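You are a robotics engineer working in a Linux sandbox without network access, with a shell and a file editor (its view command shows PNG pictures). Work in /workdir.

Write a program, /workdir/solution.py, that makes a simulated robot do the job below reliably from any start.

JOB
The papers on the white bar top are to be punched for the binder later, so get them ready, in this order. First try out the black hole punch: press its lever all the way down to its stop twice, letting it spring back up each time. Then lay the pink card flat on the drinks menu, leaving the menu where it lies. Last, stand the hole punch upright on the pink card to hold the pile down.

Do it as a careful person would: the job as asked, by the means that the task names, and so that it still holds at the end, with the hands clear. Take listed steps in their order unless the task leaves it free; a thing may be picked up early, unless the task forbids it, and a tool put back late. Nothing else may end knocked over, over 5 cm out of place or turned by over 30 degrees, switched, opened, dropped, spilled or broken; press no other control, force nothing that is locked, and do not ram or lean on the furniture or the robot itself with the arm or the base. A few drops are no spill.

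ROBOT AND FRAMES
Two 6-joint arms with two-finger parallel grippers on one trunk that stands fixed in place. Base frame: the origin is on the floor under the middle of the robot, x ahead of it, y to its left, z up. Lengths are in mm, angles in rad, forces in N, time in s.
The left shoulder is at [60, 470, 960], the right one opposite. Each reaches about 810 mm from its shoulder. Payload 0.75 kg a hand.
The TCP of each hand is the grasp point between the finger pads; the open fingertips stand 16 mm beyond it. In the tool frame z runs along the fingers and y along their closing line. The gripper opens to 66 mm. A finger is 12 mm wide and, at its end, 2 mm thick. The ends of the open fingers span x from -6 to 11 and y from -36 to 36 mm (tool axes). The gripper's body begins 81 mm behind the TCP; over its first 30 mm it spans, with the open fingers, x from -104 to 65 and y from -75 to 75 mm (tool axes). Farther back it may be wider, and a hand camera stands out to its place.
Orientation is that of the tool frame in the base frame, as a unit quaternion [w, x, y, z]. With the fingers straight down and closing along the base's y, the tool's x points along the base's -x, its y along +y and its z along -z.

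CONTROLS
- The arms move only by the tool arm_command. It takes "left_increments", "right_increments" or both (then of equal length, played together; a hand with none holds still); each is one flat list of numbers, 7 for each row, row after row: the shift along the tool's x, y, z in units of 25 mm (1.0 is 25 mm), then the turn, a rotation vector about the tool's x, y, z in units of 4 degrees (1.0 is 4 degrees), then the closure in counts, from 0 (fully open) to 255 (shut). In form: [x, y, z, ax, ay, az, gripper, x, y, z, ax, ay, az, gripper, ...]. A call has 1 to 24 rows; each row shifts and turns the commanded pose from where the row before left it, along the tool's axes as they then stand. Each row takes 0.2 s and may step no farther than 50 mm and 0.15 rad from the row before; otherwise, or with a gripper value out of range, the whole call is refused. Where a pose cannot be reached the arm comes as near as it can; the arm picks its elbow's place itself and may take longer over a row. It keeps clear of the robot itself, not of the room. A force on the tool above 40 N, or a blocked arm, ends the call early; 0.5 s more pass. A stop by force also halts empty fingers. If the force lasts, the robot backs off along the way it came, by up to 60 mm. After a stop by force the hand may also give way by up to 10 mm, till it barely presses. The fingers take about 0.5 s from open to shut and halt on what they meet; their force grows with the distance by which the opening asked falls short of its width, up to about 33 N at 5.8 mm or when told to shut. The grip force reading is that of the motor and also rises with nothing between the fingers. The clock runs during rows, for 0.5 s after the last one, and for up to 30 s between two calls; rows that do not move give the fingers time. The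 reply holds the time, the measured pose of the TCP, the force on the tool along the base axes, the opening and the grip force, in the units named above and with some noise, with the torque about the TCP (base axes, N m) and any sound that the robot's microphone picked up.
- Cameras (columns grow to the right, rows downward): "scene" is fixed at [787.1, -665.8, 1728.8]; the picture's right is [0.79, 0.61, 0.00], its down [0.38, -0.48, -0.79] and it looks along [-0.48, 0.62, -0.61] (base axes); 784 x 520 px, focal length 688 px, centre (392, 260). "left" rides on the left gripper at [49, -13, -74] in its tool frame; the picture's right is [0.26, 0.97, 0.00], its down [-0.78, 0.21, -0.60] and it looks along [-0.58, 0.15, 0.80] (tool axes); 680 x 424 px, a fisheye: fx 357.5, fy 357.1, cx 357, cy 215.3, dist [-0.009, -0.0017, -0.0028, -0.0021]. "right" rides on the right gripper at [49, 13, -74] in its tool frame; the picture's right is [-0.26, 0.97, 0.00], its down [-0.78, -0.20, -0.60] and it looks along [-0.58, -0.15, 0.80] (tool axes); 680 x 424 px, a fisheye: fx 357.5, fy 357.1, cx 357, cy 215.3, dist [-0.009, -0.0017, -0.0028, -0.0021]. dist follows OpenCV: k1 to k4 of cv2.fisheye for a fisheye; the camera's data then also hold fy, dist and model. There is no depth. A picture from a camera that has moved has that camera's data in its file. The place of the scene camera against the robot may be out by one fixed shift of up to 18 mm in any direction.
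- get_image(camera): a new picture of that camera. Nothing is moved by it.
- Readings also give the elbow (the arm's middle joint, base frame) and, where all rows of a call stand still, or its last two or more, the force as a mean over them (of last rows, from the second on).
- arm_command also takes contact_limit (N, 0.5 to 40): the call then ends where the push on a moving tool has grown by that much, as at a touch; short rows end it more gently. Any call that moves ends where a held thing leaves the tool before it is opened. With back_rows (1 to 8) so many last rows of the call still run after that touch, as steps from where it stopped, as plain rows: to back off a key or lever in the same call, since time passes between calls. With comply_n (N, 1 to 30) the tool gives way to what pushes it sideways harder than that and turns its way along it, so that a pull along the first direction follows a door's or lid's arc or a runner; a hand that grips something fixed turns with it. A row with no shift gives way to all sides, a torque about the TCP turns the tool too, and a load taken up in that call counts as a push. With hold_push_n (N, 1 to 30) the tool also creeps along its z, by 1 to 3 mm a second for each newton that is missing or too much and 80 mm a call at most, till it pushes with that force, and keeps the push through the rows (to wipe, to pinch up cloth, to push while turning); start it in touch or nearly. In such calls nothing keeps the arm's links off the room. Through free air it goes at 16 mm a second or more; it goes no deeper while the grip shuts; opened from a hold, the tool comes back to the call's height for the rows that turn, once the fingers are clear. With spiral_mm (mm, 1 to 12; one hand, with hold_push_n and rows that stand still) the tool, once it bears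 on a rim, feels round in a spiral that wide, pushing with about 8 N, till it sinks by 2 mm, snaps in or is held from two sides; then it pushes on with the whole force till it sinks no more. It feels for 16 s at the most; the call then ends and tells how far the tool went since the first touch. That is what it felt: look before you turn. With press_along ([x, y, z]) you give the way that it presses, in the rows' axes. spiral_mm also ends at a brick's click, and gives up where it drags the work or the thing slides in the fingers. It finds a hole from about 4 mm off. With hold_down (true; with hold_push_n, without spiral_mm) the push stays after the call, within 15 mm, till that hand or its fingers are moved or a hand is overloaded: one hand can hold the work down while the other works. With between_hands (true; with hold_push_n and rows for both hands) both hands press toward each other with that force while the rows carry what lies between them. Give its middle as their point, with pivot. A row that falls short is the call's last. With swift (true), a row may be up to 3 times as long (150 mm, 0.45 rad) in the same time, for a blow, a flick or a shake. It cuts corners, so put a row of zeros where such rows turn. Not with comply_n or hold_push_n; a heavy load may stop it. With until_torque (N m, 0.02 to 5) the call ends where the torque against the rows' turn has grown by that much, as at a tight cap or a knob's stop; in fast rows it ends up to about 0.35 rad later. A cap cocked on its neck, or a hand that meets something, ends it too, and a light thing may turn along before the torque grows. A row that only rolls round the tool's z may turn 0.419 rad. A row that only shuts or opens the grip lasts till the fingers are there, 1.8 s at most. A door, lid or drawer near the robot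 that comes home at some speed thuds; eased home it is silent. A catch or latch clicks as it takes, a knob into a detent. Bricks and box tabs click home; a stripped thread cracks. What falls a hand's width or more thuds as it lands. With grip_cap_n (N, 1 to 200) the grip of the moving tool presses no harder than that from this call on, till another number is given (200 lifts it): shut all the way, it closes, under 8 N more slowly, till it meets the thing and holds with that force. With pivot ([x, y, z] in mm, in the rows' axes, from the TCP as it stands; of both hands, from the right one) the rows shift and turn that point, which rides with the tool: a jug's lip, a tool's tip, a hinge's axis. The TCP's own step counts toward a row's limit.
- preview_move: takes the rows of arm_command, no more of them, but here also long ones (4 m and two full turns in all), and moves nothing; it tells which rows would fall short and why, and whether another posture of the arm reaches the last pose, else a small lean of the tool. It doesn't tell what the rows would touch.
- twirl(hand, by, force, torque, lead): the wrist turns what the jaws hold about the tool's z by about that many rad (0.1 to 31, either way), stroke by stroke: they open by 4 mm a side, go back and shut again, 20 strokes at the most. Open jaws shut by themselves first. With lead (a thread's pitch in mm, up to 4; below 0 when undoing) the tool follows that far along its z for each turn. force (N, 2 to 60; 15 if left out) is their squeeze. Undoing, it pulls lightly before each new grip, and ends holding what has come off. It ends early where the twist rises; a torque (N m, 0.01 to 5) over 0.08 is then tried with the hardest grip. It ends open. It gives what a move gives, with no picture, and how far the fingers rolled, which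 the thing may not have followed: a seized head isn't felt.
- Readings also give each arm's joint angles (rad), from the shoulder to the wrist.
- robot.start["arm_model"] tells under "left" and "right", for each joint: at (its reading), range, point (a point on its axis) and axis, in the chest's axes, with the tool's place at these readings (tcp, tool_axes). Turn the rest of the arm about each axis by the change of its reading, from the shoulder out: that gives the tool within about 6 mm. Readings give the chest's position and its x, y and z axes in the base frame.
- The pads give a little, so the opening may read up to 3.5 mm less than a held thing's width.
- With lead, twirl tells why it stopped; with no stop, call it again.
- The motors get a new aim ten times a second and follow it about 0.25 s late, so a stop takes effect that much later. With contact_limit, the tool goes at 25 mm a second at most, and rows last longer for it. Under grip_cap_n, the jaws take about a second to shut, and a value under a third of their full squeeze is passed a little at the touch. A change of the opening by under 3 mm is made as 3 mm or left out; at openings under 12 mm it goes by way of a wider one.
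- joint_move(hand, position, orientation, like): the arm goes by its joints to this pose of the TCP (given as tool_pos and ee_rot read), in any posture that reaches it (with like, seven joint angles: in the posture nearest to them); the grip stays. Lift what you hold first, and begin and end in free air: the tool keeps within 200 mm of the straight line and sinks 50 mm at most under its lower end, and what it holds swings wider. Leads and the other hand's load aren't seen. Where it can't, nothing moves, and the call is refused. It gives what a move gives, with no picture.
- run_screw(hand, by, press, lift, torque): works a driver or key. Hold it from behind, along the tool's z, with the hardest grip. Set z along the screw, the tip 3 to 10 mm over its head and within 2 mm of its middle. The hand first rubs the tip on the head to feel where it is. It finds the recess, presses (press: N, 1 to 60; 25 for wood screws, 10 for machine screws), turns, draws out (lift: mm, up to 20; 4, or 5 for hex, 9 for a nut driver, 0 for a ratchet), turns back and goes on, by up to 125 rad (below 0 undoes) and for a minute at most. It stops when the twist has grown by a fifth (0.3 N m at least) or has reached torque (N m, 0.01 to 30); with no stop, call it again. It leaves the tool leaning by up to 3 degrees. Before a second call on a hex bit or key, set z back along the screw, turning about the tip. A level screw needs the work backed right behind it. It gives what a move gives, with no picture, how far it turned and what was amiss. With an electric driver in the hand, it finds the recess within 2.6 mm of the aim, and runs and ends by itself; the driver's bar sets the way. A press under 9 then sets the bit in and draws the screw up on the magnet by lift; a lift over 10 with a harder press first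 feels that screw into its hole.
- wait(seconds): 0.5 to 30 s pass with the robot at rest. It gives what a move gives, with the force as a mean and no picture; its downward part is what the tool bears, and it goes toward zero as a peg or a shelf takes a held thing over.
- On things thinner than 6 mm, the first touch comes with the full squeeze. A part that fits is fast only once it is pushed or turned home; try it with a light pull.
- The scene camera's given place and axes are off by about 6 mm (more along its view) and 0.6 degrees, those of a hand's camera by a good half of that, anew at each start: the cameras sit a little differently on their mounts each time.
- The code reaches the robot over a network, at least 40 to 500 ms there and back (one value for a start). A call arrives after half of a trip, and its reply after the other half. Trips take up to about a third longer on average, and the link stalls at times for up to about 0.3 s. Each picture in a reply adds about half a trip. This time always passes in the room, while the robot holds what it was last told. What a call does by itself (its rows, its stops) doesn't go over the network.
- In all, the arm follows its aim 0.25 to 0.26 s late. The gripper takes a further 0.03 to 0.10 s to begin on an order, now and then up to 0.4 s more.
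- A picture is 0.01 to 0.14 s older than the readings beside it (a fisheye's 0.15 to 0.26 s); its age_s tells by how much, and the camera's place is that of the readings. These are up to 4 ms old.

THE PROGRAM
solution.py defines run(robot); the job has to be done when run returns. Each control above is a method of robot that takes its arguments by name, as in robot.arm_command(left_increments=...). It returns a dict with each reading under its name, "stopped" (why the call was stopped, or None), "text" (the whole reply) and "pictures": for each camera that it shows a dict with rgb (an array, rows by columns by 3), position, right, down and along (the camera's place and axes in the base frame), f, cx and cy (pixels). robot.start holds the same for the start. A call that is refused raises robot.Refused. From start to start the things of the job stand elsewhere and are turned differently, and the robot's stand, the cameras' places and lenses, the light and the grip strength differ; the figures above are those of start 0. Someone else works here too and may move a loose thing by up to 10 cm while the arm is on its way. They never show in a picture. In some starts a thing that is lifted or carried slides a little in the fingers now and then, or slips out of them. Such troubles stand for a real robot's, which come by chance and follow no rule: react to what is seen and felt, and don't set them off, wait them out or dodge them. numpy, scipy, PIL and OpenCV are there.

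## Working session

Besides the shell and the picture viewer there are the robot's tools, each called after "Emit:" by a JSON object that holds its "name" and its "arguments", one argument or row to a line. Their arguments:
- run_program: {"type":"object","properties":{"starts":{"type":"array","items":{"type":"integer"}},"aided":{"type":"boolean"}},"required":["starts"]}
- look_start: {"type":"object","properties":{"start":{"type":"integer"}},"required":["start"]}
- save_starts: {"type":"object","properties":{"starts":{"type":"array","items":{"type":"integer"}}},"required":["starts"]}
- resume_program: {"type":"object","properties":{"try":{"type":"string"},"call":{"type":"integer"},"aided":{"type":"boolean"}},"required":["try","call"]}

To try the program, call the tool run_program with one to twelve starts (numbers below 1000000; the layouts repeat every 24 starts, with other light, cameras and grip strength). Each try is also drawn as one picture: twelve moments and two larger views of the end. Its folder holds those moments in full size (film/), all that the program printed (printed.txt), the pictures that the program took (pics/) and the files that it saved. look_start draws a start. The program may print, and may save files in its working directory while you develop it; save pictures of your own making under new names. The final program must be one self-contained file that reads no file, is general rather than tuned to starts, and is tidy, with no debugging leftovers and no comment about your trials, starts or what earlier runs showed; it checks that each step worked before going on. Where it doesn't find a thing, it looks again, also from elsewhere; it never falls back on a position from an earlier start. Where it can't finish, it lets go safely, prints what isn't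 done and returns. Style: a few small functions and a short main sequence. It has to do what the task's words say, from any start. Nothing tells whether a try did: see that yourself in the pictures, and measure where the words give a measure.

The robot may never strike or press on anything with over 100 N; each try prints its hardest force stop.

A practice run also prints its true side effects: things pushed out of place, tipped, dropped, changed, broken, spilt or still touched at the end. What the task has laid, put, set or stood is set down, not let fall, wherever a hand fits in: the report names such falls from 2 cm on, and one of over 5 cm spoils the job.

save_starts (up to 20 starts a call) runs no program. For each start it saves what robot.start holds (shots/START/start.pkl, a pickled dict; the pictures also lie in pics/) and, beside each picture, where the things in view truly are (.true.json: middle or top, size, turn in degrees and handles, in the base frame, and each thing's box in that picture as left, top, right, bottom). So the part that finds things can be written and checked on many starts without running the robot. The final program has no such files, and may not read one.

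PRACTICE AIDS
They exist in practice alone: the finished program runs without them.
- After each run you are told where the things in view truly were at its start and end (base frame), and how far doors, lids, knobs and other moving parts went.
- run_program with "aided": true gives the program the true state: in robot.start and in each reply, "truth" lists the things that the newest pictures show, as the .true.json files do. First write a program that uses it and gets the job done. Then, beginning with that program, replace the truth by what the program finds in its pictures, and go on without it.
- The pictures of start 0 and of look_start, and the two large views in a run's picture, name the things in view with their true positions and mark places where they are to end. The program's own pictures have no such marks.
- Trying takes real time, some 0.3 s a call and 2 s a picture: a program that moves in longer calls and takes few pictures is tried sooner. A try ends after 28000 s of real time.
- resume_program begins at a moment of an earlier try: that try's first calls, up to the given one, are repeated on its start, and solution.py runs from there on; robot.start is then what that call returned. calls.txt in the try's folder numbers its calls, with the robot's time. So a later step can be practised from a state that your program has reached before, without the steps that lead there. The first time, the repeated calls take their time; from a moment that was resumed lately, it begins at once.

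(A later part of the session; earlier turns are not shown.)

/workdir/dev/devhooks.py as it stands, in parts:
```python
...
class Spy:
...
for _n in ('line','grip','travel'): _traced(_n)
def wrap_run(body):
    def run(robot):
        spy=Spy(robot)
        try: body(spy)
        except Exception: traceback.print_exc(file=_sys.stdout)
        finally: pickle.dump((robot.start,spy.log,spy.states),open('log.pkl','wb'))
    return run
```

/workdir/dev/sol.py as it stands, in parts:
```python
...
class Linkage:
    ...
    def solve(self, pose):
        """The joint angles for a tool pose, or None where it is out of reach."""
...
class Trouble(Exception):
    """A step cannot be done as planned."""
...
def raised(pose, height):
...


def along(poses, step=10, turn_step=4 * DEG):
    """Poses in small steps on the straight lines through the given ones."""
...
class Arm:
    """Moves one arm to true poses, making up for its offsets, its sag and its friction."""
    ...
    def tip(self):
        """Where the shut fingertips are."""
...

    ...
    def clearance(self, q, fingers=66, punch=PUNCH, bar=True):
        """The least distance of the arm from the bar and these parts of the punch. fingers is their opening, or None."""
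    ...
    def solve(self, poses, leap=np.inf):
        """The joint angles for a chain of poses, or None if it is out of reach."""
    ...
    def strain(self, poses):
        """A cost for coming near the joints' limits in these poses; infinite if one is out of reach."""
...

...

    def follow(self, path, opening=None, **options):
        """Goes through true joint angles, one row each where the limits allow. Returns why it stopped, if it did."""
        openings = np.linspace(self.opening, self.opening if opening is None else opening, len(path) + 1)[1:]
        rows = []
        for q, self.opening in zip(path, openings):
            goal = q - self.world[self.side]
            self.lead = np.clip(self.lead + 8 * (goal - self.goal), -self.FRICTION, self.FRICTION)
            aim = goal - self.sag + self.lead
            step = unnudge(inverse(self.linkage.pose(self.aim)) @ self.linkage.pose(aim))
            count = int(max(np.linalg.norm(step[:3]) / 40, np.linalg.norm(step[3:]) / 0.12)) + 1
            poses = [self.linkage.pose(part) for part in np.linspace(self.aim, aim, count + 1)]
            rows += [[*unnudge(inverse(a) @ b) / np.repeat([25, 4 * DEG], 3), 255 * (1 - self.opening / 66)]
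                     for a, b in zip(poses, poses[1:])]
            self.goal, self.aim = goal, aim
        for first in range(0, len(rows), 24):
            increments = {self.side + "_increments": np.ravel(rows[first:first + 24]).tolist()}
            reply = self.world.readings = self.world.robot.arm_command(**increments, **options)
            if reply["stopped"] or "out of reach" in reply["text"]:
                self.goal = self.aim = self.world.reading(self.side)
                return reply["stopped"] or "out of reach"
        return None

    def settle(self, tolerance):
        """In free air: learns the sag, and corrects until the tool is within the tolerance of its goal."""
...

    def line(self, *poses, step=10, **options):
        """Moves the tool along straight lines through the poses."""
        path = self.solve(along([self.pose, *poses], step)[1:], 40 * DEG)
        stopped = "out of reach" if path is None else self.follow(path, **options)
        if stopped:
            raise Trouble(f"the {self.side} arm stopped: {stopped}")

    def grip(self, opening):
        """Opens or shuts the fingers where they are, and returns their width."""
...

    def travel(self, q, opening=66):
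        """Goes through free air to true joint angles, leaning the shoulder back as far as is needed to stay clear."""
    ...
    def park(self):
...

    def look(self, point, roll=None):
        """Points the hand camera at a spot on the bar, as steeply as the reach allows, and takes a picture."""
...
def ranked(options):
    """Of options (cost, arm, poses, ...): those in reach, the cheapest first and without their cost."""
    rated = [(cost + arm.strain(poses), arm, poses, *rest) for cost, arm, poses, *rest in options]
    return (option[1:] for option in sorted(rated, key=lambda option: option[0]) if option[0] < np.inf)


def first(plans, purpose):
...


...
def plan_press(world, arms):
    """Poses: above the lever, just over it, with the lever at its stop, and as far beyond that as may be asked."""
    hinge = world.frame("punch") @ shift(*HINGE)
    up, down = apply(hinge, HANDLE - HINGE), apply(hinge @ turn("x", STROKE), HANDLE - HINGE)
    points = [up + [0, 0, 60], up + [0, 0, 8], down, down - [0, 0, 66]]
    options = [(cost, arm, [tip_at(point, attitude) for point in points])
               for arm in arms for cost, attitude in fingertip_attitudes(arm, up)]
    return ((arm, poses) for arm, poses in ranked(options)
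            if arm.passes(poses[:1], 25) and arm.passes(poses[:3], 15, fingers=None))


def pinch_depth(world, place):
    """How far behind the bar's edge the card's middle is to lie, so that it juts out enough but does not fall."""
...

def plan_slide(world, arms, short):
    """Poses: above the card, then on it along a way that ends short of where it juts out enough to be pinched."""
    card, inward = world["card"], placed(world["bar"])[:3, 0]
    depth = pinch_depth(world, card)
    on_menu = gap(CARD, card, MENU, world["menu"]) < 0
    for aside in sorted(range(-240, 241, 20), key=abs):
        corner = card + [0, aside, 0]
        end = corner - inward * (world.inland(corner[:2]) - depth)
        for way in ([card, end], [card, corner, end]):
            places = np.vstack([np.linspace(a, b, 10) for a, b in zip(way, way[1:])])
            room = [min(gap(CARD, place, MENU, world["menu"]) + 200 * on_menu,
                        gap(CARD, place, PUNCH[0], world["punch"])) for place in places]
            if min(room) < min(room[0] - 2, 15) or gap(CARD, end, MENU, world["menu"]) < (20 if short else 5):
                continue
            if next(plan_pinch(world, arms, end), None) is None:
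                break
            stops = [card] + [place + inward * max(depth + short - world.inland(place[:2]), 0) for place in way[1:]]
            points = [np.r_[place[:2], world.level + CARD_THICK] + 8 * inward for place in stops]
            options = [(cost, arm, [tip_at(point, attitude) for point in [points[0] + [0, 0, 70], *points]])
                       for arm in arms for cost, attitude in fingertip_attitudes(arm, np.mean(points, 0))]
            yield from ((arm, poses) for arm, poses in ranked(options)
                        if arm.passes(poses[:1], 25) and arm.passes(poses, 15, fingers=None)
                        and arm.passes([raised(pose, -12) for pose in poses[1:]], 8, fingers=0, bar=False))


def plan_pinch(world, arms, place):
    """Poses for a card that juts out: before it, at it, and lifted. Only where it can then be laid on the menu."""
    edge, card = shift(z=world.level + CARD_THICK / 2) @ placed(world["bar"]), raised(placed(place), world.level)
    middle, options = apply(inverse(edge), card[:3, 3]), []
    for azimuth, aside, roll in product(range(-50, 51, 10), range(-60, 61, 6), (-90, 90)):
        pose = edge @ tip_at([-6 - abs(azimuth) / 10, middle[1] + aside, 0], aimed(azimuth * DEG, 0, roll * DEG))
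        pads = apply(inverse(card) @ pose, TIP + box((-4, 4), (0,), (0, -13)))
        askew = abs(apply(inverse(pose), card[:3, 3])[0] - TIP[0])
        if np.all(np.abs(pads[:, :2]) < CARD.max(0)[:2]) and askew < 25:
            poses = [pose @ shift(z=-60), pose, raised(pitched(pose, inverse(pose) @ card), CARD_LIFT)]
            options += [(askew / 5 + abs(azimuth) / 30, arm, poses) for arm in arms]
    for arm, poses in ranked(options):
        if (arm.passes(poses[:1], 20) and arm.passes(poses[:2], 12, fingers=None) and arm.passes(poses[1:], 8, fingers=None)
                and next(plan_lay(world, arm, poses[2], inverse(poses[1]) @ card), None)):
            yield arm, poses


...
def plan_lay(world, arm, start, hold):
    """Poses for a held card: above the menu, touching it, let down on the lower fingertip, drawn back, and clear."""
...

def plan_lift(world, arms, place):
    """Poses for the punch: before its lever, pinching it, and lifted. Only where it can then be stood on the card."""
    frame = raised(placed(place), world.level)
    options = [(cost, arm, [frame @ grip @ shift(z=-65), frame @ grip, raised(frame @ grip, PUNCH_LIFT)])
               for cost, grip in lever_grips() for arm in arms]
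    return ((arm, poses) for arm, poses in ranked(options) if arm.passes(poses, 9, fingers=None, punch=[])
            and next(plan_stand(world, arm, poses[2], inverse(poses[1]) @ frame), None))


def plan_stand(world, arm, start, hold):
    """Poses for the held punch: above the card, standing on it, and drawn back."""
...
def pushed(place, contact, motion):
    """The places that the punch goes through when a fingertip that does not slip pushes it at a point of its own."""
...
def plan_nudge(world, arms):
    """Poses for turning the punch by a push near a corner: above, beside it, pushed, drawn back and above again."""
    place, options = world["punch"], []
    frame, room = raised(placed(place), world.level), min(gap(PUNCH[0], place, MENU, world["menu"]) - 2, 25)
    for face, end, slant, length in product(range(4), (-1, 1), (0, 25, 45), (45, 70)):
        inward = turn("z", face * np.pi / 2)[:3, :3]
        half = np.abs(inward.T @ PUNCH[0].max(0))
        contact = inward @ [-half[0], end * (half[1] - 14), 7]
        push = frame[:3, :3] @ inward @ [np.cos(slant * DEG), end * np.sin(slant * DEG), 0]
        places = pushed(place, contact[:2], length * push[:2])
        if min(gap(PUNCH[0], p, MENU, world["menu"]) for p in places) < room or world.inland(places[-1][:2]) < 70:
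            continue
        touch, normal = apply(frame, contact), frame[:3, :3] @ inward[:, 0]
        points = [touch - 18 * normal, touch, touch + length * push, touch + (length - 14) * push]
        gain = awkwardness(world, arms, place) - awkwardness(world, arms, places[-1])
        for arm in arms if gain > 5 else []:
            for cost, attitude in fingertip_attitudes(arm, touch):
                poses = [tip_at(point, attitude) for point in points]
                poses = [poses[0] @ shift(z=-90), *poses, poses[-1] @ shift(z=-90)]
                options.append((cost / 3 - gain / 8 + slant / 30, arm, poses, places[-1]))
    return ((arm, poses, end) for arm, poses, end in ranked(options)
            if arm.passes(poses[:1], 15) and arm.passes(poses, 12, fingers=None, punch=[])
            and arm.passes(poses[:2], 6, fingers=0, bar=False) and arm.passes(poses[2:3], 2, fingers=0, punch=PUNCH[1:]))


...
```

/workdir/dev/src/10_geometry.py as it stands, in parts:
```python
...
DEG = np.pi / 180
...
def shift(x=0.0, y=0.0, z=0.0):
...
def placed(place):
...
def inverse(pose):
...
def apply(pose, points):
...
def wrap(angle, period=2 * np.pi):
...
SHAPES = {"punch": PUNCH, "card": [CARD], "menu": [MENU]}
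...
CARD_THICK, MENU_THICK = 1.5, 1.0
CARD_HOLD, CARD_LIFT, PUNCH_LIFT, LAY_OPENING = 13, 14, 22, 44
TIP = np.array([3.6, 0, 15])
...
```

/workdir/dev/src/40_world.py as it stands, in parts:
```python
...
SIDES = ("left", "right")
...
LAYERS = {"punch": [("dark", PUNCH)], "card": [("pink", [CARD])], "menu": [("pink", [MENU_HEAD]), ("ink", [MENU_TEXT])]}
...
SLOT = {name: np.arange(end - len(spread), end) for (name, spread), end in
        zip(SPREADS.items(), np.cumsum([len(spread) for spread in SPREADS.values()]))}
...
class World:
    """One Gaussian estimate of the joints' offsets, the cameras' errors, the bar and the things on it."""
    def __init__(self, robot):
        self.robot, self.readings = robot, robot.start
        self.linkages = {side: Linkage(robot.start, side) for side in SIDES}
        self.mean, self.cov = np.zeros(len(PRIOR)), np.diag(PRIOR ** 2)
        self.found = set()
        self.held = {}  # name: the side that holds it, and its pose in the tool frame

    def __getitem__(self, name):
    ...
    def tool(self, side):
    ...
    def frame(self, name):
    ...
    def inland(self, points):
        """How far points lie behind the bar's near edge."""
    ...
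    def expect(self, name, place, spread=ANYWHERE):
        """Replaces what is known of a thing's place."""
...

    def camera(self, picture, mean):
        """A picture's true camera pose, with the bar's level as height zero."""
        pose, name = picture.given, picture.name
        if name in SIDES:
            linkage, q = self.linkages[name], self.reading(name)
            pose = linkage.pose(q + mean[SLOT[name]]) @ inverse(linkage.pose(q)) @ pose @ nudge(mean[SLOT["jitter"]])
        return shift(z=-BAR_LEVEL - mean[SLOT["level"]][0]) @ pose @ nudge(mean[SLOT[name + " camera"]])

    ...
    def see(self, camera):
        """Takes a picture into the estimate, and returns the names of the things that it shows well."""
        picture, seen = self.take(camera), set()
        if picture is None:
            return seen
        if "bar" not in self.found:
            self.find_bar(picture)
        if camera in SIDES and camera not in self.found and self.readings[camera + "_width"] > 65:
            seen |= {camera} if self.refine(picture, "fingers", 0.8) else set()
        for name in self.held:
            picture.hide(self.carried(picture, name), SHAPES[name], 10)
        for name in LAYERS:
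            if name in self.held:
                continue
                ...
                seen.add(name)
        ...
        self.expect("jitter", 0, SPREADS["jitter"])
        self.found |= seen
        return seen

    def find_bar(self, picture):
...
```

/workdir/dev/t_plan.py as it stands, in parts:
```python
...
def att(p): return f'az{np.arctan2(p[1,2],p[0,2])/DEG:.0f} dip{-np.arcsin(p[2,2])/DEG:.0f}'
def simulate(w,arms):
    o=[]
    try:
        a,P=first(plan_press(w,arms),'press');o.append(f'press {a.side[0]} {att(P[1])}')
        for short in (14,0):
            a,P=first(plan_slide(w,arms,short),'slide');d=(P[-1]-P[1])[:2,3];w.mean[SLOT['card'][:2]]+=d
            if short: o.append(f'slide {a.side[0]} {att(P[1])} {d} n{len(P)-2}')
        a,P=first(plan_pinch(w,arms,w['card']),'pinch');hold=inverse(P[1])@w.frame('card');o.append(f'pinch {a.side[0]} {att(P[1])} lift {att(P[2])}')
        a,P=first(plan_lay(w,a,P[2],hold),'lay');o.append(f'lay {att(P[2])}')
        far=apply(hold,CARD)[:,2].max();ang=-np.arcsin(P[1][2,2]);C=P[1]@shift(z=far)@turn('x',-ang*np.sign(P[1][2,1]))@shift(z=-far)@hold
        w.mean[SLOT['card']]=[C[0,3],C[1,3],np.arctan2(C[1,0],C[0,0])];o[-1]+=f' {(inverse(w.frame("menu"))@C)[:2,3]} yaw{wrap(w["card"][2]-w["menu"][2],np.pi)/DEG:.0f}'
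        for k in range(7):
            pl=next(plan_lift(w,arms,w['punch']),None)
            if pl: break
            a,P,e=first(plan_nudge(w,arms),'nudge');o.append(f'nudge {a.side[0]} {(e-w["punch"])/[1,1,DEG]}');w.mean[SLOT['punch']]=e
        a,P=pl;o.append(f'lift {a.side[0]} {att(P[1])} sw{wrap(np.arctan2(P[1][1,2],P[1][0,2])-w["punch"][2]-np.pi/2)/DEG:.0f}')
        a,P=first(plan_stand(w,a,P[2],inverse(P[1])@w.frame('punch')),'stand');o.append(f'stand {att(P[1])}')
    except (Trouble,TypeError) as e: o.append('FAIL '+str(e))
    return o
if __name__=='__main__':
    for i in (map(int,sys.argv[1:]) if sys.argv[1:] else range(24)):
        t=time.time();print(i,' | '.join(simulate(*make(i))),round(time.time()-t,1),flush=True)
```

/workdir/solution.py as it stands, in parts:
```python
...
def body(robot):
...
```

View /tmp/m.png

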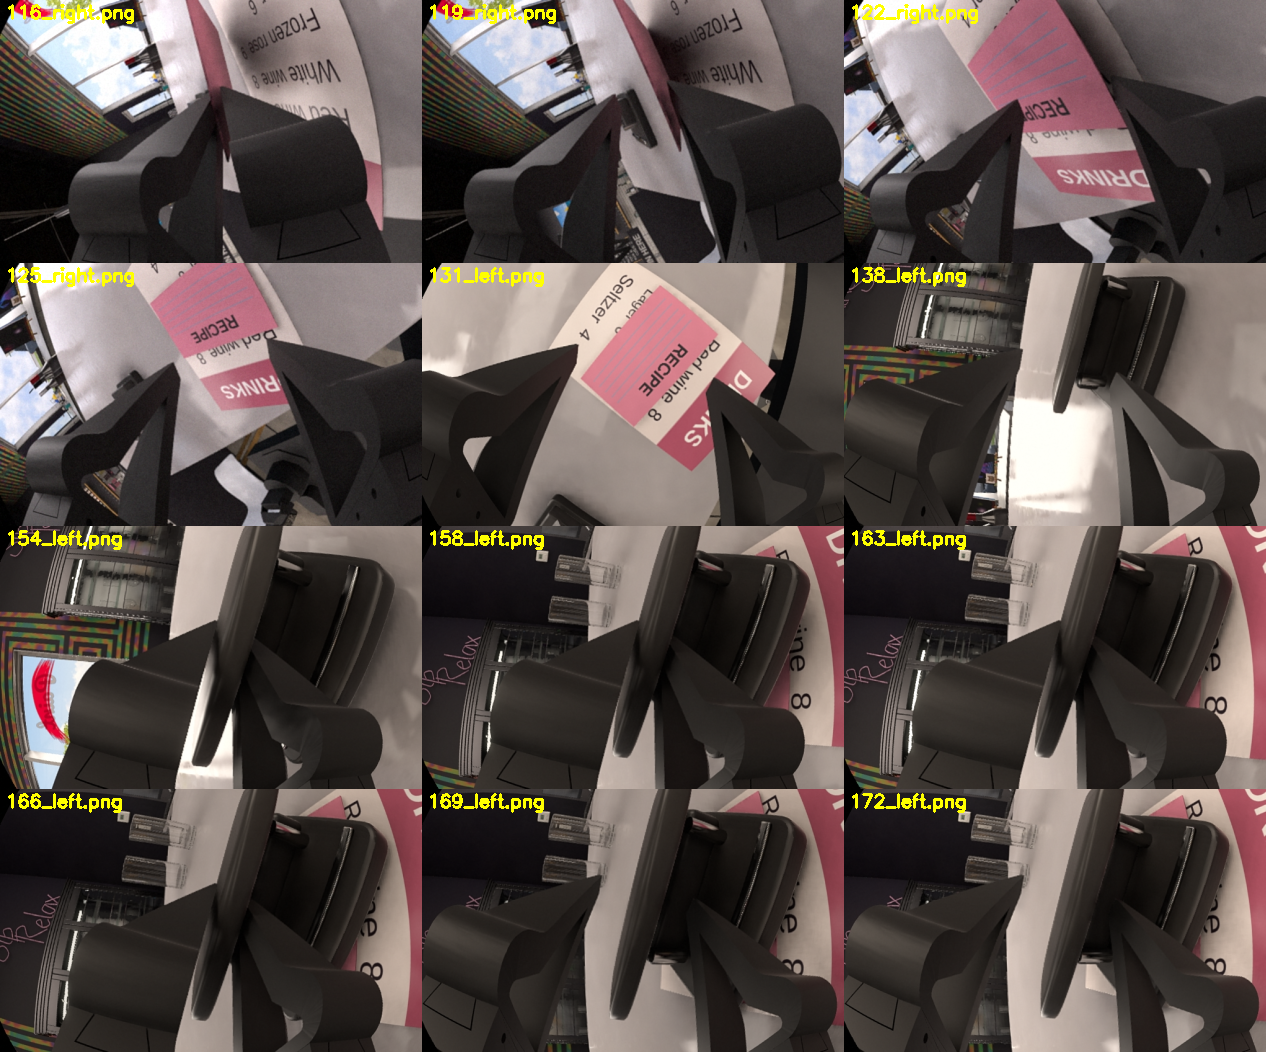

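```bash
cd /workdir/dev; python3 - <<'EOF'
p='src/40_world.py';s=open(p).read()
s=s.replace("""        self.found = set()
        self.held = {}  # name: the side that holds it, and its pose in the tool frame
""","""        self.found, self.unsure = set(), set(LAYERS)  # unsure: not seen since it was last touched
        self.held = {}  # name: the side that holds it, and its pose in the tool frame
        self.presses = 0
""")
s=s.replace('''    def camera(self, picture, mean):''','''    def touched(self, name, place):
        """Notes that a thing should now lie at about this place."""
        self.expect(name, place, [20, 20, 20 * DEG])
        self.unsure.add(name)

    def released(self, name):
        side, hold = self.held.pop(name)
        pose = self.tool(side) @ hold
        self.touched(name, [*pose[:2, 3], np.arctan2(pose[1, 0], pose[0, 0])])

    def camera(self, picture, mean):''')
s=s.replace("""        self.found |= seen
""","""        self.found |= seen
        self.unsure -= seen
""")
open(p,'w').write(s)
p='src/60_plans.py';s=open(p).read()
s=s.replace("def plan_slide(world, arms, short):\n    \"\"\"Poses: above the card, then on it along a way that ends short of where it juts out enough to be pinched.\"\"\"",
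"def plan_slide(world, arms):\n    \"\"\"Poses: above the card, then on it along a way to the bar's edge. A long way ends a little short, to be safe.\"\"\"")
s=s.replace("""    depth = pinch_depth(world, card)
""","""    depth = pinch_depth(world, card)
    short = 14 if world.inland(card[:2]) - depth > 40 else 0
""")
s=s.replace("return ((arm, poses, end) for arm, poses, end in ranked(options)","return ((arm, poses) for arm, poses in ranked(options)").replace("options.append((cost / 3 - gain / 8 + slant / 30, arm, poses, places[-1]))","options.append((cost / 3 - gain / 8 + slant / 30, arm, poses))")
s=s.replace('''    """Of options (cost, arm, poses, ...): those in reach, the cheapest first and without their cost."""
    rated = [(cost + arm.strain(poses), arm, poses, *rest) for cost, arm, poses, *rest in options]''','''    """The plans that are in reach among options (cost, arm, poses), the cheapest first."""
    rated = [(cost + arm.strain(poses), arm, poses) for cost, arm, poses in options]''')
open(p,'w').write(s)
p='src/10_geometry.py';s=open(p).read()
s=s.replace("CARD_HOLD, CARD_LIFT, PUNCH_LIFT, LAY_OPENING = 13, 14, 22, 44","CARD_HOLD, CARD_LIFT, PUNCH_LIFT, LAY_OPENING = 14, 11, 22, 44")
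open(p,'w').write(s)
EOF
cat > src/70_steps.py <<'EOF'


# ------------------------------------------------------------------------------------------- steps

def alone(arms, arm):
    """Parks every arm but this one."""
    for other in arms:
        if other is not arm:
            other.park()
    return arm


def survey(world, arms):
    """Searches the bar, and has each hand look at the things from several sides, which calibrates it."""
    alone(arms, None)
    world.see("scene")
    for arm, own, way in zip(arms, ("punch", "card"), (1, -1)):
        for y in way * np.array([400, 200, 0]):
            if not set(LAYERS) <= world.found:
                arm.look([world["bar"][0] + 180, y], 0)
        for name, roll in (("menu", -130), (own, -50), (own, 40), ("menu", 120)):
            if name in world.found:
                arm.look(world[name], way * roll * DEG)
        arm.park()
    missing = {*LAYERS, "edge"} - world.found
    if missing:
        raise Trouble("cannot find the " + " or the ".join(sorted(missing)))


def find(world, arms, name):
    """Looks for a thing from above, then from other sides, and then anywhere on the bar."""
    nearest = sorted(arms, key=lambda arm: np.linalg.norm(arm.linkage.shoulder[:2] - world[name][:2]))
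    for arm, roll in product(nearest, (None, -70 * DEG, 70 * DEG)):
        if name in alone(arms, arm).look(world[name], roll) or name in world.see("scene"):
            return
    world.found.remove(name)
    world.unsure.add(name)
    world.expect(name, world[name])
    survey(world, arms)


def find_things(world, arms):
    if not {*LAYERS, "edge"} <= world.found:
        survey(world, arms)
    while world.unsure:
        find(world, arms, min(world.unsure))


def apart(place, other):
    """How far the corners of a thing lie from those of the same thing at another place."""
    return np.hypot(*(place - other)[:2]) + 70 * abs(wrap(place[2] - other[2]))


def approach(world, arms, name, planner, opening):
    """Brings a hand to the first pose of a plan for a thing, and plans anew if anything has been moved meanwhile."""
    confirmed = False
    for _ in range(5):
        places = {thing: world[thing] for thing in LAYERS}
        arm, poses = first(planner(world, arms), f"get at the {name}")
        alone(arms, arm).travel(arm.linkage.solve(poses[0]), opening)
        arm.settle(2)
        if name not in world.see(arm.side) | world.see("scene") and not confirmed:
            find(world, arms, name)
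            confirmed = True
        elif all(apart(world[thing], place) < 10 for thing, place in places.items()):
            return arm, [placed(world[name]) @ inverse(placed(places[name])) @ pose for pose in poses]
    raise Trouble(f"the {name} is not where it was seen")


def press_lever(world, arms):
    """Presses the lever with the shut fingertips until it sinks no further, and lets it spring back."""
    arm, (above, over, down, _) = approach(world, arms, "punch", plan_press, 0)
    arm.line(over)
    arm.settle(2)
    world.touched("punch", world["punch"])
    arm.line(down)
    heights = [arm.tip[2] - apply(down, TIP)[2]]
    for depth in range(4, 65, 4):
        stalled = len(heights) > 3 and heights[-4] - heights[-1] < 1.8 and heights[-1] < 6
        if stalled or heights[-1] < -8 or world.readings[arm.side + "_ft_force"][2] > 27:
            break
        if arm.follow([arm.linkage.solve(raised(down, -depth))]):
            break
        heights.append(arm.tip[2] - apply(down, TIP)[2])
    arm.line(over, above)
    print("heights", np.array(heights))
    if abs(heights[-1]) > 7:
        raise Trouble("the lever was not felt at its stop")
    world.presses += 1
    if "punch" not in world.see(arm.side) | world.see("scene"):
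        raise Trouble("the lever was not seen to spring back")


def slide_card(world, arms):
    """Drags the card towards the bar's edge with a fingertip."""
    arm, (_, *way) = approach(world, arms, "card", plan_slide, 0)
    arm.line(raised(way[0], 8))
    arm.settle(2)
    world.touched("card", world["card"] + [*(way[-1] - way[0])[:2, 3], 0])
    for depth in (10, 15, 20):
        arm.line(raised(way[0], -depth))
        if arm.tip[2] > apply(arm.pose, TIP)[2] + 6:
            break
    arm.line(*[raised(pose, -depth) for pose in way[1:]], raised(way[-1], 40), step=8)


def take(world, arm, name, poses, least):
    """Pinches a thing by its faces, which reads at least this wide, and lifts it. Returns its pose in the tool frame."""
    _, at, lifted = poses
    for pose in (at @ shift(z=-30), at):
        arm.line(pose)
        arm.settle(1.5)
    hold = inverse(arm.pose) @ world.frame(name)
    world.held[name] = arm.side, hold
    if not least < arm.grip(0) < least + 12:
        raise Trouble(f"the fingers missed the {name}")
    arm.line(lifted, step=5)
    return hold


def carry(world, arm, hold, onto, planner):
    """Brings a held thing above another, and follows that one if it has been moved meanwhile. Returns the plan's poses."""
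    width = world.readings[arm.side + "_width"]
    for _ in range(4):
        place = world[onto]
        _, poses = first(planner(world, arm, arm.pose, hold), f"reach the {onto}")
        arm.line(poses[0], step=12)
        arm.settle(3)
        if world.readings[arm.side + "_width"] < width / 3:
            raise Trouble("the load has slipped out")
        world.see("scene")
        if apart(world[onto], place) < 10:
            return poses
    raise Trouble(f"the {onto} is not where it was seen")


def lay_card(world, arms):
    """Slides the card until it juts out over the bar's edge; once it does, takes it and lays it on the menu."""
    card = world["card"]
    if world.inland(card[:2]) > pinch_depth(world, card) + 6 or not next(plan_pinch(world, arms), None):
        return slide_card(world, arms)
    arm, poses = approach(world, arms, "card", plan_pinch, 36)
    hold = take(world, arm, "card", poses, 0.3)
    _, touch, low, back, clear = carry(world, arm, hold, "menu", plan_lay)
    arm.line(touch, step=5)
    world.released("card")
    arm.grip(24)
    arm.line(low, step=5, opening=LAY_OPENING)
    arm.line(back, clear, step=5)


def turn_punch(world, arms):
    """Pushes the punch at a corner of its base, to bring its lever round to a hand."""
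    arm, (_, beside, *push) = approach(world, arms, "punch", plan_nudge, 0)
    arm.line(beside)
    arm.settle(2)
    world.touched("punch", world["punch"])
    arm.line(*push, step=6)


def stand_punch(world, arms):
    """Turns the punch until a hand can get at its lever; once it can, takes it and stands it on the card."""
    if not next(plan_lift(world, arms), None):
        return turn_punch(world, arms)
    arm, poses = approach(world, arms, "punch", plan_lift, 44)
    hold = take(world, arm, "punch", poses, 4)
    arm.settle(3)
    _, standing, back = carry(world, arm, hold, "card", plan_stand)
    arm.line(raised(standing, -7), step=4)
    world.released("punch")
    arm.grip(44)
    arm.line(standing)
    arm.settle(2)
    arm.line(back)


def let_go(world, arms):
    """After a trouble: sets down what a hand holds, and draws the hands back."""
    for arm in arms:
        for name in [name for name, (side, _) in world.held.items() if side == arm.side]:
            pose = arm.pose @ world.held[name][1]
            height = min(apply(pose, part)[:, 2].min() for part in SHAPES[name]) - world.level
            if world.readings[arm.side + "_width"] > 0.3:
                arm.attempt(raised(arm.pose, -max(height, 0)))
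            world.released(name)
            arm.grip(36)
        if arm.clearance(arm.goal + world[arm.side]) < 25:
            arm.attempt(arm.pose @ shift(z=-60)) or arm.attempt(raised(arm.pose, 60))


def lies_on(world, name, below, reach):
    """Whether a thing has been seen with its middle this near to that of another, along that one's sides."""
    offset = apply(inverse(world.frame(below)), world.frame(name)[:3, 3])[:2]
    return not {name, below} & world.unsure and np.all(np.abs(offset) < reach)


def remaining(world):
    """The steps that are not yet done, in their order."""
    steps = [("find the things on the bar", find_things, not world.unsure and "edge" in world.found),
             ("press the punch's lever twice", press_lever, world.presses >= 2),
             ("lay the card on the menu", lay_card, lies_on(world, "card", "menu", (38, 65))),
             ("stand the punch on the card", stand_punch, lies_on(world, "punch", "card", (26, 18)))]
    return [(words, step) for words, step, done in steps if not done]


def run(robot):
    world = World(robot)
    arms = [Arm(world, side) for side in SIDES]
    troubles = 0
    for _ in range(60):
        if not remaining(world) or troubles >= 10:
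            break
        words, step = remaining(world)[0]
        try:
            step(world, arms)
        except Trouble as trouble:
            print(f"Trying to {words}: {trouble}.")
            troubles += 1
            let_go(world, arms)
    try:
        alone(arms, None)
    except Trouble as trouble:
        print(f"Trying to park: {trouble}.")
    print("Not done: " + "; ".join(words for words, _ in remaining(world)) + "." if remaining(world) else "All done.")
EOF
python3 - <<'EOF'
p='/workdir/dev/src/60_plans.py';s=open(p).read()
s=s.replace("def plan_pinch(world, arms, place):","def plan_pinch(world, arms, place=None):")
s=s.replace("""    edge, card = shift(z=world.level + CARD_THICK / 2) @ placed(world["bar"]), raised(placed(place), world.level)
""","""    edge = raised(world.frame("bar"), CARD_THICK / 2)
    card = world.frame("card") if place is None else raised(placed(place), world.level)
""")
s=s.replace("def plan_lift(world, arms, place):","def plan_lift(world, arms):").replace("""    frame = raised(placed(place), world.level)
    options = [(cost, arm, [frame @ grip""","""    frame = world.frame("punch")
    options = [(cost, arm, [frame @ grip""")
open(p,'w').write(s)
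p='/workdir/dev/src/50_motion.py';s=open(p).read()
s=s.replace('''    def line(self, *poses, step=10, **options):
        """Moves the tool along straight lines through the poses."""
        path = self.solve(along([self.pose, *poses], step)[1:], 40 * DEG)
        stopped = "out of reach" if path is None else self.follow(path, **options)
        if stopped:
            raise Trouble(f"the {self.side} arm stopped: {stopped}")
''','''    def line(self, *poses, step=10, opening=None):
        """Moves the tool along straight lines through the poses."""
        path = self.solve(along([self.pose, *poses], step)[1:], 40 * DEG)
        stopped = "out of reach" if path is None else self.follow(path, opening)
        if stopped:
            raise Trouble(f"the {self.side} arm was held up ({stopped})")

    def attempt(self, pose):
        """Moves the tool straight to a pose, and tells whether it got there."""
        try:
            self.line(pose)
        except Trouble:
            return False
        return True
''')
s=s.replace("def follow(self, path, opening=None, **options):","def follow(self, path, opening=None):").replace("arm_command(**increments, **options)","arm_command(**increments)")
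open(p,'w').write(s)
p='/workdir/dev/src/70_steps.py';s=open(p).read()
s=s.replace("""        if stalled or heights[-1] < -8 or world.readings[arm.side + "_ft_force"][2] > 27:
            break
        if arm.follow([arm.linkage.solve(raised(down, -depth))]):
            break
""","""        if stalled or heights[-1] < -8 or world.readings[arm.side + "_ft_force"][2] > 27 or not arm.attempt(raised(down, -depth)):
            break
""")
open(p,'w').write(s)
EOF
cat > e6.py <<'EOF'
def _step(name):
    f=globals()[name]
    def g(w,*a,**k):
        print(f'== {name} t={w.robot.t:.0f} call {w.robot.n}')
        return f(w,*a,**k)
    globals()[name]=g
for _n in ('press_lever','slide_card','take','carry','turn_punch','let_go','survey'): _step(_n)
run=wrap_run(run)
EOF
cat > mk.sh <<'EOF'
#!/bin/bash
cd /workdir/dev; ./build.sh; cat sol.py devhooks.py e6.py $1 > ../solution.py; python3 -c "import ast;ast.parse(open('/workdir/solution.py').read())"; python3 -m pyflakes sol.py 2>/dev/null
EOF
chmod +x mk.sh
python3 - <<'EOF'
p='/workdir/dev/devhooks.py';s=open(p).read()
s=s.replace('''def wrap_run(body):
    def run(robot):
        spy=Spy(robot)
        try: body(spy)
        except Exception: traceback.print_exc(file=_sys.stdout)
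        finally: pickle.dump((robot.start,spy.log,spy.states),open('log.pkl','wb'))
''','''import builtins as _b
_LOG=[]
def print(*a,**k):
    line=' '.join(str(x) for x in a);_LOG.append(line)
    if line.startswith(('Trying','Not done','All done','   !!','   ~~','Traceback')): _b.print(line[:230])
def wrap_run(body):
    def run(robot):
        spy=Spy(robot)
        try: body(spy)
        except Exception: _b.print(traceback.format_exc())
        finally:
            pickle.dump((robot.start,spy.log,spy.states),open('log.pkl','wb'));open('trace.txt','w').write('\\n'.join(_LOG)+'\\n')
''')
open(p,'w').write(s)
p='/workdir/dev/t_plan.py';s=open(p).read()
a=s.index("def simulate");b=s.index("if __name__")
s=s[:a]+'''def simulate(w,arms):
    o=[]
    try:
        a,P=first(plan_press(w,arms),'press');o.append(f'press {a.side[0]} {att(P[1])}')
        for k in range(4):
            c=w['card']
            if w.inland(c[:2])<=pinch_depth(w,c)+6 and next(plan_pinch(w,arms),None): break
            a,P=first(plan_slide(w,arms),'slide');d=(P[-1]-P[1])[:2,3];w.mean[SLOT['card'][:2]]+=d
            if k==0: o.append(f'slide {a.side[0]} {att(P[1])} {d} n{len(P)-2}')
        a,P=first(plan_pinch(w,arms),'pinch');hold=inverse(P[1])@w.frame('card');o.append(f'pinch {a.side[0]} {att(P[1])} lift {att(P[2])}')
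        a,P=first(plan_lay(w,a,P[2],hold),'lay');o.append(f'lay {att(P[2])}')
        C=P[1]@hold
        w.mean[SLOT['card']]=[C[0,3],C[1,3],np.arctan2(C[1,0],C[0,0])];o[-1]+=f' {(inverse(w.frame("menu"))@C)[:2,3]} yaw{wrap(w["card"][2]-w["menu"][2],np.pi)/DEG:.0f}'
        for k in range(7):
            pl=next(plan_lift(w,arms),None)
            if pl: break
            a,P=first(plan_nudge(w,arms),'nudge');c=apply(inverse(w.frame('punch')),apply(P[2],TIP))[:2];e=pushed(w['punch'],c,(P[3]-P[2])[:2,3])[-1]
            o.append(f'nudge {a.side[0]} {(e-w["punch"])/[1,1,DEG]}');w.mean[SLOT['punch']]=e
        a,P=pl;o.append(f'lift {a.side[0]} {att(P[1])} sw{wrap(np.arctan2(P[1][1,2],P[1][0,2])-w["punch"][2]-np.pi/2)/DEG:.0f}')
        a,P=first(plan_stand(w,a,P[2],inverse(P[1])@w.frame('punch')),'stand');o.append(f'stand {att(P[1])}')
    except (Trouble,TypeError) as e: o.append('FAIL '+str(e))
    return o
'''+s[b:]
open(p,'w').write(s)
EOF
./mk.sh; export OMP_NUM_THREADS=1; python3 t_plan.py | cut -c1-220
```

```text
0 press l az-36 dip55 | slide r az28 dip65 [-93.   0.] n1 | pinch r az0 dip-0 lift az0 dip28 | lay az22 dip55 [  3. -18.] yaw43 | lift l az-16 dip15 sw16 | stand az-33 dip15 0.6
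1 press l az-22 dip45 | slide r az38 dip65 [-73.   0.] n1 | pinch r az0 dip-0 lift az0 dip24 | lay az19 dip40 [-1. -6.] yaw-58 | lift l az22 dip16 sw0 | stand az-7 dip16 0.5
2 press l az-22 dip65 | slide r az33 dip65 [-94.   0.] n1 | pinch r az10 dip-0 lift az10 dip26 | lay az30 dip47 [ -6. -15.] yaw78 | nudge l [ -2.  32. -33.] | lift l az55 dip18 sw-47 | stand az-4 dip18 1.4
3 press l az-19 dip65 | slide r az37 dip65 [-93.   0.] n1 | pinch r az0 dip-0 lift az0 dip25 | lay az46 dip55 [  6. -14.] yaw2 | lift l az-38 dip15 sw-16 | stand az-68 dip15 0.5
4 press l az-15 dip55 | slide r az39 dip65 [-31.   0.] n1 | pinch r az0 dip-0 lift az0 dip24 | lay az16 dip55 [-3. -6.] yaw-28 | lift l az-66 dip16 sw0 | stand az-70 dip16 0.5
5 press l az-25 dip65 | slide r az30 dip65 [-57.   0.] n1 | pinch r az0 dip-0 lift az0 dip29 | lay az66 dip55 [-5. -8.] yaw73 | nudge l [  1.  33. -33.] | lift l az66 dip17 sw-31 | stand az-18 dip17 1.7
6 press l az-37 dip65 | slide r az38 dip65 [-31.   0.] n1 | pinch r az0 dip-0 lift az0 dip24 | lay az27 dip55 [  3. -18.] yaw-27 | lift l az11 dip16 sw0 | stand az-14 dip16 0.6
7 press l az-46 dip38 | slide r az18 dip65 [-86.   0.] n1 | pinch r az0 dip-0 lift az0 dip25 | lay az-35 dip55 [ 3. -7.] yaw-72 | lift r az88 dip15 sw-16 | stand az87 dip15 0.6
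8 press l az-32 dip65 | slide r az37 dip65 [-54.   0.] n1 | pinch r az0 dip-0 lift az0 dip29 | lay az67 dip55 [ 2. -6.] yaw-2 | lift l az5 dip16 sw0 | stand az-8 dip16 0.6
9 press l az-30 dip38 | slide r az23 dip65 [-69.   0.] n1 | pinch r az0 dip-0 lift az0 dip24 | lay az18 dip55 [ -5. -15.] yaw-2 | nudge l [-29. -14.  33.] | nudge l [-35.  -2.  32.] | lift l az-100 dip17 sw31 | stand az-
10 press l az-32 dip55 | slide r az19 dip65 [-145.    0.] n1 | pinch r az-10 dip-0 lift az-10 dip26 | lay az24 dip55 [  3. -18.] yaw57 | lift l az41 dip18 sw-47 | stand az-59 dip18 0.6
11 press l az-40 dip65 | slide r az20 dip65 [-81.   0.] n1 | pinch r az-10 dip-0 lift az-10 dip24 | lay az18 dip55 [-2. -6.] yaw89 | lift r az80 dip15 sw-16 | stand az76 dip15 0.6
12 press l az-24 dip65 | slide r az36 dip65 [-32.   0.] n1 | pinch r az0 dip-0 lift az0 dip24 | lay az-0 dip55 [ 1. -6.] yaw-73 | lift l az11 dip15 sw16 | stand az-19 dip15 0.4
13 press l az-31 dip65 | slide r az29 dip55 [-231.  -20.] n1 | pinch r az0 dip-0 lift az0 dip27 | lay az13 dip55 [ -6. -13.] yaw-62 | lift l az50 dip18 sw-47 | stand az-13 dip18 0.6
14 press l az-15 dip65 | slide r az23 dip65 [-144.    0.] n1 | pinch r az0 dip-0 lift az0 dip24 | lay az20 dip47 [-3. -7.] yaw88 | lift l az-89 dip15 sw16 | stand az-86 dip15 0.6
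15 press l az-24 dip45 | slide r az33 dip65 [-187.    0.] n1 | pinch r az0 dip-0 lift az0 dip29 | lay az69 dip55 [ -7. -12.] yaw77 | nudge l [-31. -11.  33.] | nudge l [-20. -26.  33.] | lift l az-88 dip18 sw47 | stand a
16 press l az-31 dip65 | slide r az28 dip65 [-35.   0.] n1 | pinch r az0 dip-0 lift az0 dip29 | lay az31 dip55 [-2. -6.] yaw2 | lift l az-105 dip15 sw16 | stand az-88 dip15 0.5
17 press l az-41 dip55 | slide r az31 dip45 [-247.    0.] n1 | pinch r az0 dip-0 lift az0 dip26 | lay az18 dip55 [-2. -6.] yaw-76 | lift r az85 dip18 sw-47 | stand az75 dip18 0.7
18 press l az-34 dip65 | slide r az39 dip55 [-89.   0.] n1 | pinch r az0 dip-0 lift az0 dip24 | lay az37 dip40 [ -5. -31.] yaw3 | lift l az30 dip15 sw-16 | stand az-6 dip15 0.5
19 press l az-26 dip65 | slide r az36 dip65 [-34.   0.] n1 | pinch r az0 dip-0 lift az0 dip26 | lay az47 dip47 [ -3. -17.] yaw60 | lift l az-118 dip18 sw47 | stand az-84 dip18 0.6
20 press l az-41 dip45 | slide r az7 dip65 [-30.   0.] n1 | pinch r az-30 dip-0 lift az-30 dip24 | lay az-3 dip55 [ 1. -7.] yaw75 | nudge r [-28.  17. -33.] | nudge l [-37. -41. -23.] | lift r az103 dip17 sw-31 | stand a
21 press l az-41 dip45 | slide r az15 dip65 [-98.   0.] n1 | pinch r az0 dip-0 lift az0 dip28 | lay az15 dip55 [  2. -18.] yaw2 | nudge r [-32.   4. -33.] | nudge l [  6. -37. -31.] | lift r az103 dip18 sw-47 | stand az6
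22 press l az-46 dip65 | slide r az29 dip65 [-168.    0.] n1 | pinch r az0 dip-0 lift az0 dip30 | lay az60 dip55 [  6. -15.] yaw73 | lift r az43 dip15 sw-16 | stand az16 dip15 0.7
23 press l az-39 dip45 | slide r az5 dip65 [-55.   0.] n1 | pinch r az-20 dip-0 lift az-20 dip25 | lay az23 dip55 [ -5. -16.] yaw62 | nudge l [-35.   4.  32.] | lift l az-111 dip17 sw31 | stand az-89 dip17 1.6
```

Emit:
{"name": "run_program", "arguments": {
  "starts": [0,1,2,5,7,9],
  "aided": true
}}

```text
start 0: the program ran to its end; ended at 1086 s after 517 calls; force stops 1, the hardest at 40 N; side effects: none; picture: runs/008_start0/film.png
truly, at the start (base frame, mm): hole punch lever middle [518.0, 134.0, 1093.0], turned to -0.0 degrees (shut 0.0, open 16.0); booking card middle [457.0, -283.0, 1036.0], turned -68.0 degrees; laminated drinks menu middle [512.0, -102.0, 1036.0], turned 89.0 degrees; hole punch middle [527.0, 128.0, 1054.0], turned -122.0 degrees; tall glass middle [735.0, -510.0, 1110.0], turned 180.0 degrees
truly, at the end (base frame, mm): hole punch lever middle [474.0, -20.0, 1096.0], turned to -0.0 degrees (shut 0.0, open 16.0); booking card middle [482.0, -36.0, 1037.0], turned -98.0 degrees; laminated drinks menu middle [480.0, -110.0, 1035.0], turned 84.0 degrees; hole punch middle [472.0, -31.0, 1057.0], turned 171.0 degrees
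truly, parts that move: hole punch lever turns from 0 (shut) to 16 (open) degrees: -0 at the start, -0 to 16 on the way, -0 at the end
   !! stopped 135 stopped in row 4 (left hand): the force on the tool passed its limit at 40 N (the readings are from after the stop); the commanded pose is now the measured one | time_s: 238.0 left_tool_pos: [481.0, -89.7, 1107.8
Trying to stand the punch on the card: the left arm was held up (stopped in row 4 (left hand): the force on the tool passed its limit at 40 N (the readings are from after the stop); the commanded pose is now the measured one).
Trying to find the things on the bar: cannot find the card.
Trying to find the things on the bar: cannot find the card.
Trying to find the things on the bar: cannot find the card.
Trying to find the things on the bar: cannot find the card.
Trying to find the things on the bar: cannot find the card.
Trying to find the things on the bar: cannot find the card.
Trying to find the things on the bar: cannot find the card.
Trying to find the things on the bar: cannot find the card.
Trying to find the things on the bar: cannot find the card.
Not done: find the things on the bar; lay the card on the menu; stand the punch on the card.

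start 1: the program ran to its end; ended at 301 s after 169 calls; force stops 2, the hardest at 40 N; side effects: none; picture: runs/008_start1/film.png
truly, at the start (base frame, mm): hole punch lever middle [623.0, 261.0, 1093.0], turned to -0.0 degrees (shut 0.0, open 16.0); booking card middle [451.0, -191.0, 1036.0], turned 22.0 degrees; laminated drinks menu middle [545.0, 31.0, 1036.0], turned -79.0 degrees; hole punch middle [633.0, 265.0, 1054.0], turned -68.0 degrees
truly, at the end (base frame, mm): hole punch lever middle [526.0, 32.0, 1096.0], turned to -0.0 degrees (shut 0.0, open 16.0); booking card middle [534.0, 29.0, 1037.0], turned 37.0 degrees; laminated drinks menu middle [545.0, 31.0, 1035.0], turned -79.0 degrees; hole punch middle [536.0, 31.0, 1057.0], turned -93.0 degrees
truly, parts that move: hole punch lever turns from 0 (shut) to 16 (open) degrees: -0 at the start, -0 to 16 on the way, -0 at the end
Trying to press the punch's lever twice: the lever was not felt at its stop.
   !! stopped 139 stopped in row 4 (left hand): the force on the tool passed its limit at 40 N (the readings are from after the stop); the commanded pose is now the measured one | time_s: 244.1 left_tool_pos: [511.1, 69.8, 1155.2]
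Trying to stand the punch on the card: the left arm stopped on its way: stopped in row 4 (left hand): the force on the tool passed its limit at 40 N (the readings are from after the stop); the commanded pose is now the measured on
   !! stopped 140 stopped in row 4 (left hand): the force on the tool passed its limit at 40 N (the readings are from after the stop); the commanded pose is now the measured one | time_s: 245.5 left_tool_pos: [517.4, 75.8, 1141.4]
Trying to stand the punch on the card: the left arm stopped on its way: stopped in row 4 (left hand): the force on the tool passed its limit at 40 N (the readings are from after the stop); the commanded pose is now the measured on
All done.

start 2: the program ran to its end; ended at 391 s after 197 calls; force stops 0; side effects: none; picture: runs/008_start2/film.png
truly, at the start (base frame, mm): hole punch lever middle [523.0, 294.0, 1093.0], turned to -0.0 degrees (shut 0.0, open 16.0); booking card middle [464.0, -237.0, 1036.0], turned 60.0 degrees; laminated drinks menu middle [512.0, 3.0, 1036.0], turned -175.0 degrees; hole punch middle [516.0, 301.0, 1054.0], turned 45.0 degrees; tall glass middle [690.0, -349.0, 1110.0], turned 180.0 degrees
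truly, at the end (base frame, mm): hole punch lever middle [510.0, -2.0, 1096.0], turned to -0.0 degrees (shut 0.0, open 16.0); booking card middle [522.0, 4.0, 1037.0], turned 70.0 degrees; laminated drinks menu middle [515.0, 2.0, 1035.0], turned -176.0 degrees; hole punch middle [518.0, 4.0, 1057.0], turned -54.0 degrees
truly, parts that move: hole punch lever turns from 0 (shut) to 16 (open) degrees: -0 at the start, -0 to 16 on the way, -0 at the end
All done.

start 5: the program ran to its end; ended at 262 s after 122 calls; force stops 0; side effects: none; picture: runs/008_start5/film.png
truly, at the start (base frame, mm): hole punch lever middle [467.0, 288.0, 1093.0], turned to -0.0 degrees (shut 0.0, open 16.0); booking card middle [419.0, -277.0, 1036.0], turned 109.0 degrees; laminated drinks menu middle [432.0, 21.0, 1036.0], turned -80.0 degrees; hole punch middle [460.0, 296.0, 1054.0], turned 40.0 degrees; tall glass middle [690.0, -411.0, 1110.0], turned 180.0 degrees
truly, at the end (base frame, mm): hole punch lever middle [487.0, 303.0, 1093.0], turned to -0.0 degrees (shut 0.0, open 16.0); booking card middle [421.0, 27.0, 1037.0], turned 157.0 degrees; laminated drinks menu middle [432.0, 21.0, 1036.0], turned -80.0 degrees; hole punch middle [483.0, 313.0, 1054.0], turned 25.0 degrees; tall glass middle [690.0, -411.0, 1110.0], turned 180.0 degrees
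truly, parts that move: hole punch lever turns from 0 (shut) to 16 (open) degrees: -0 at the start, -0 to 11.5 on the way, -0 at the end
Trying to stand the punch on the card: the left arm has no clear way.
Trying to stand the punch on the card: the left arm has no clear way.
Trying to stand the punch on the card: the left arm has no clear way.
Trying to stand the punch on the card: the left arm has no clear way.
Trying to stand the punch on the card: the left arm has no clear way.
Trying to stand the punch on the card: the left arm has no clear way.
Trying to stand the punch on the card: the left arm has no clear way.
Trying to stand the punch on the card: the left arm has no clear way.
Trying to stand the punch on the card: the left arm has no clear way.
Trying to stand the punch on the card: the left arm has no clear way.
Not done: stand the punch on the card.

start 7: the program ran to its end; ended at 353 s after 169 calls; force stops 0; side effects: none; picture: runs/008_start7/film.png
truly, at the start (base frame, mm): hole punch lever middle [514.0, 20.0, 1093.0], turned to -0.0 degrees (shut 0.0, open 16.0); booking card middle [463.0, -351.0, 1036.0], turned -135.0 degrees; laminated drinks menu middle [450.0, -176.0, 1036.0], turned -95.0 degrees; hole punch middle [511.0, 30.0, 1054.0], turned 14.0 degrees; tall glass middle [690.0, -586.0, 1110.0], turned 180.0 degrees
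truly, at the end (base frame, mm): hole punch lever middle [518.0, -189.0, 1096.0], turned to -0.0 degrees (shut 0.0, open 16.0); booking card middle [436.0, -187.0, 1039.0], turned -165.0 degrees; laminated drinks menu middle [450.0, -176.0, 1035.0], turned -95.0 degrees; hole punch middle [518.0, -179.0, 1056.0], turned -4.0 degrees
truly, parts that move: hole punch lever turns from 0 (shut) to 16 (open) degrees: -0 at the start, -0 to 16 on the way, -0 at the end
Trying to lay the card on the menu: no way to get at the card.
Trying to lay the card on the menu: no way to get at the card.
Trying to lay the card on the menu: no way to get at the card.
Trying to lay the card on the menu: no way to get at the card.
Trying to lay the card on the menu: no way to get at the card.
Trying to lay the card on the menu: no way to get at the card.
Trying to lay the card on the menu: no way to get at the card.
Trying to lay the card on the menu: no way to get at the card.
Trying to lay the card on the menu: no way to get at the card.
Trying to lay the card on the menu: no way to get at the card.
Not done: lay the card on the menu.

start 9: the program ran to its end; ended at 352 s after 179 calls; force stops 0; side effects: none; picture: runs/008_start9/film.png
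truly, at the start (base frame, mm): hole punch lever middle [596.0, 161.0, 1093.0], turned to -0.0 degrees (shut 0.0, open 16.0); booking card middle [448.0, -314.0, 1036.0], turned -30.0 degrees; laminated drinks menu middle [506.0, -100.0, 1036.0], turned 168.0 degrees; hole punch middle [586.0, 164.0, 1054.0], turned 74.0 degrees; tall glass middle [690.0, -417.0, 1110.0], turned 180.0 degrees
truly, at the end (base frame, mm): hole punch lever middle [517.0, -76.0, 1096.0], turned to -0.0 degrees (shut 0.0, open 16.0); booking card middle [512.0, -125.0, 1038.0], turned -17.0 degrees; laminated drinks menu middle [506.0, -120.0, 1035.0], turned 169.0 degrees; hole punch middle [513.0, -87.0, 1057.0], turned 158.0 degrees; tall glass middle [690.0, -417.0, 1110.0], turned 180.0 degrees
truly, parts that move: hole punch lever turns from 0 (shut) to 16 (open) degrees: -0 at the start, -0 to 16 on the way, -0 at the end
All done.
```

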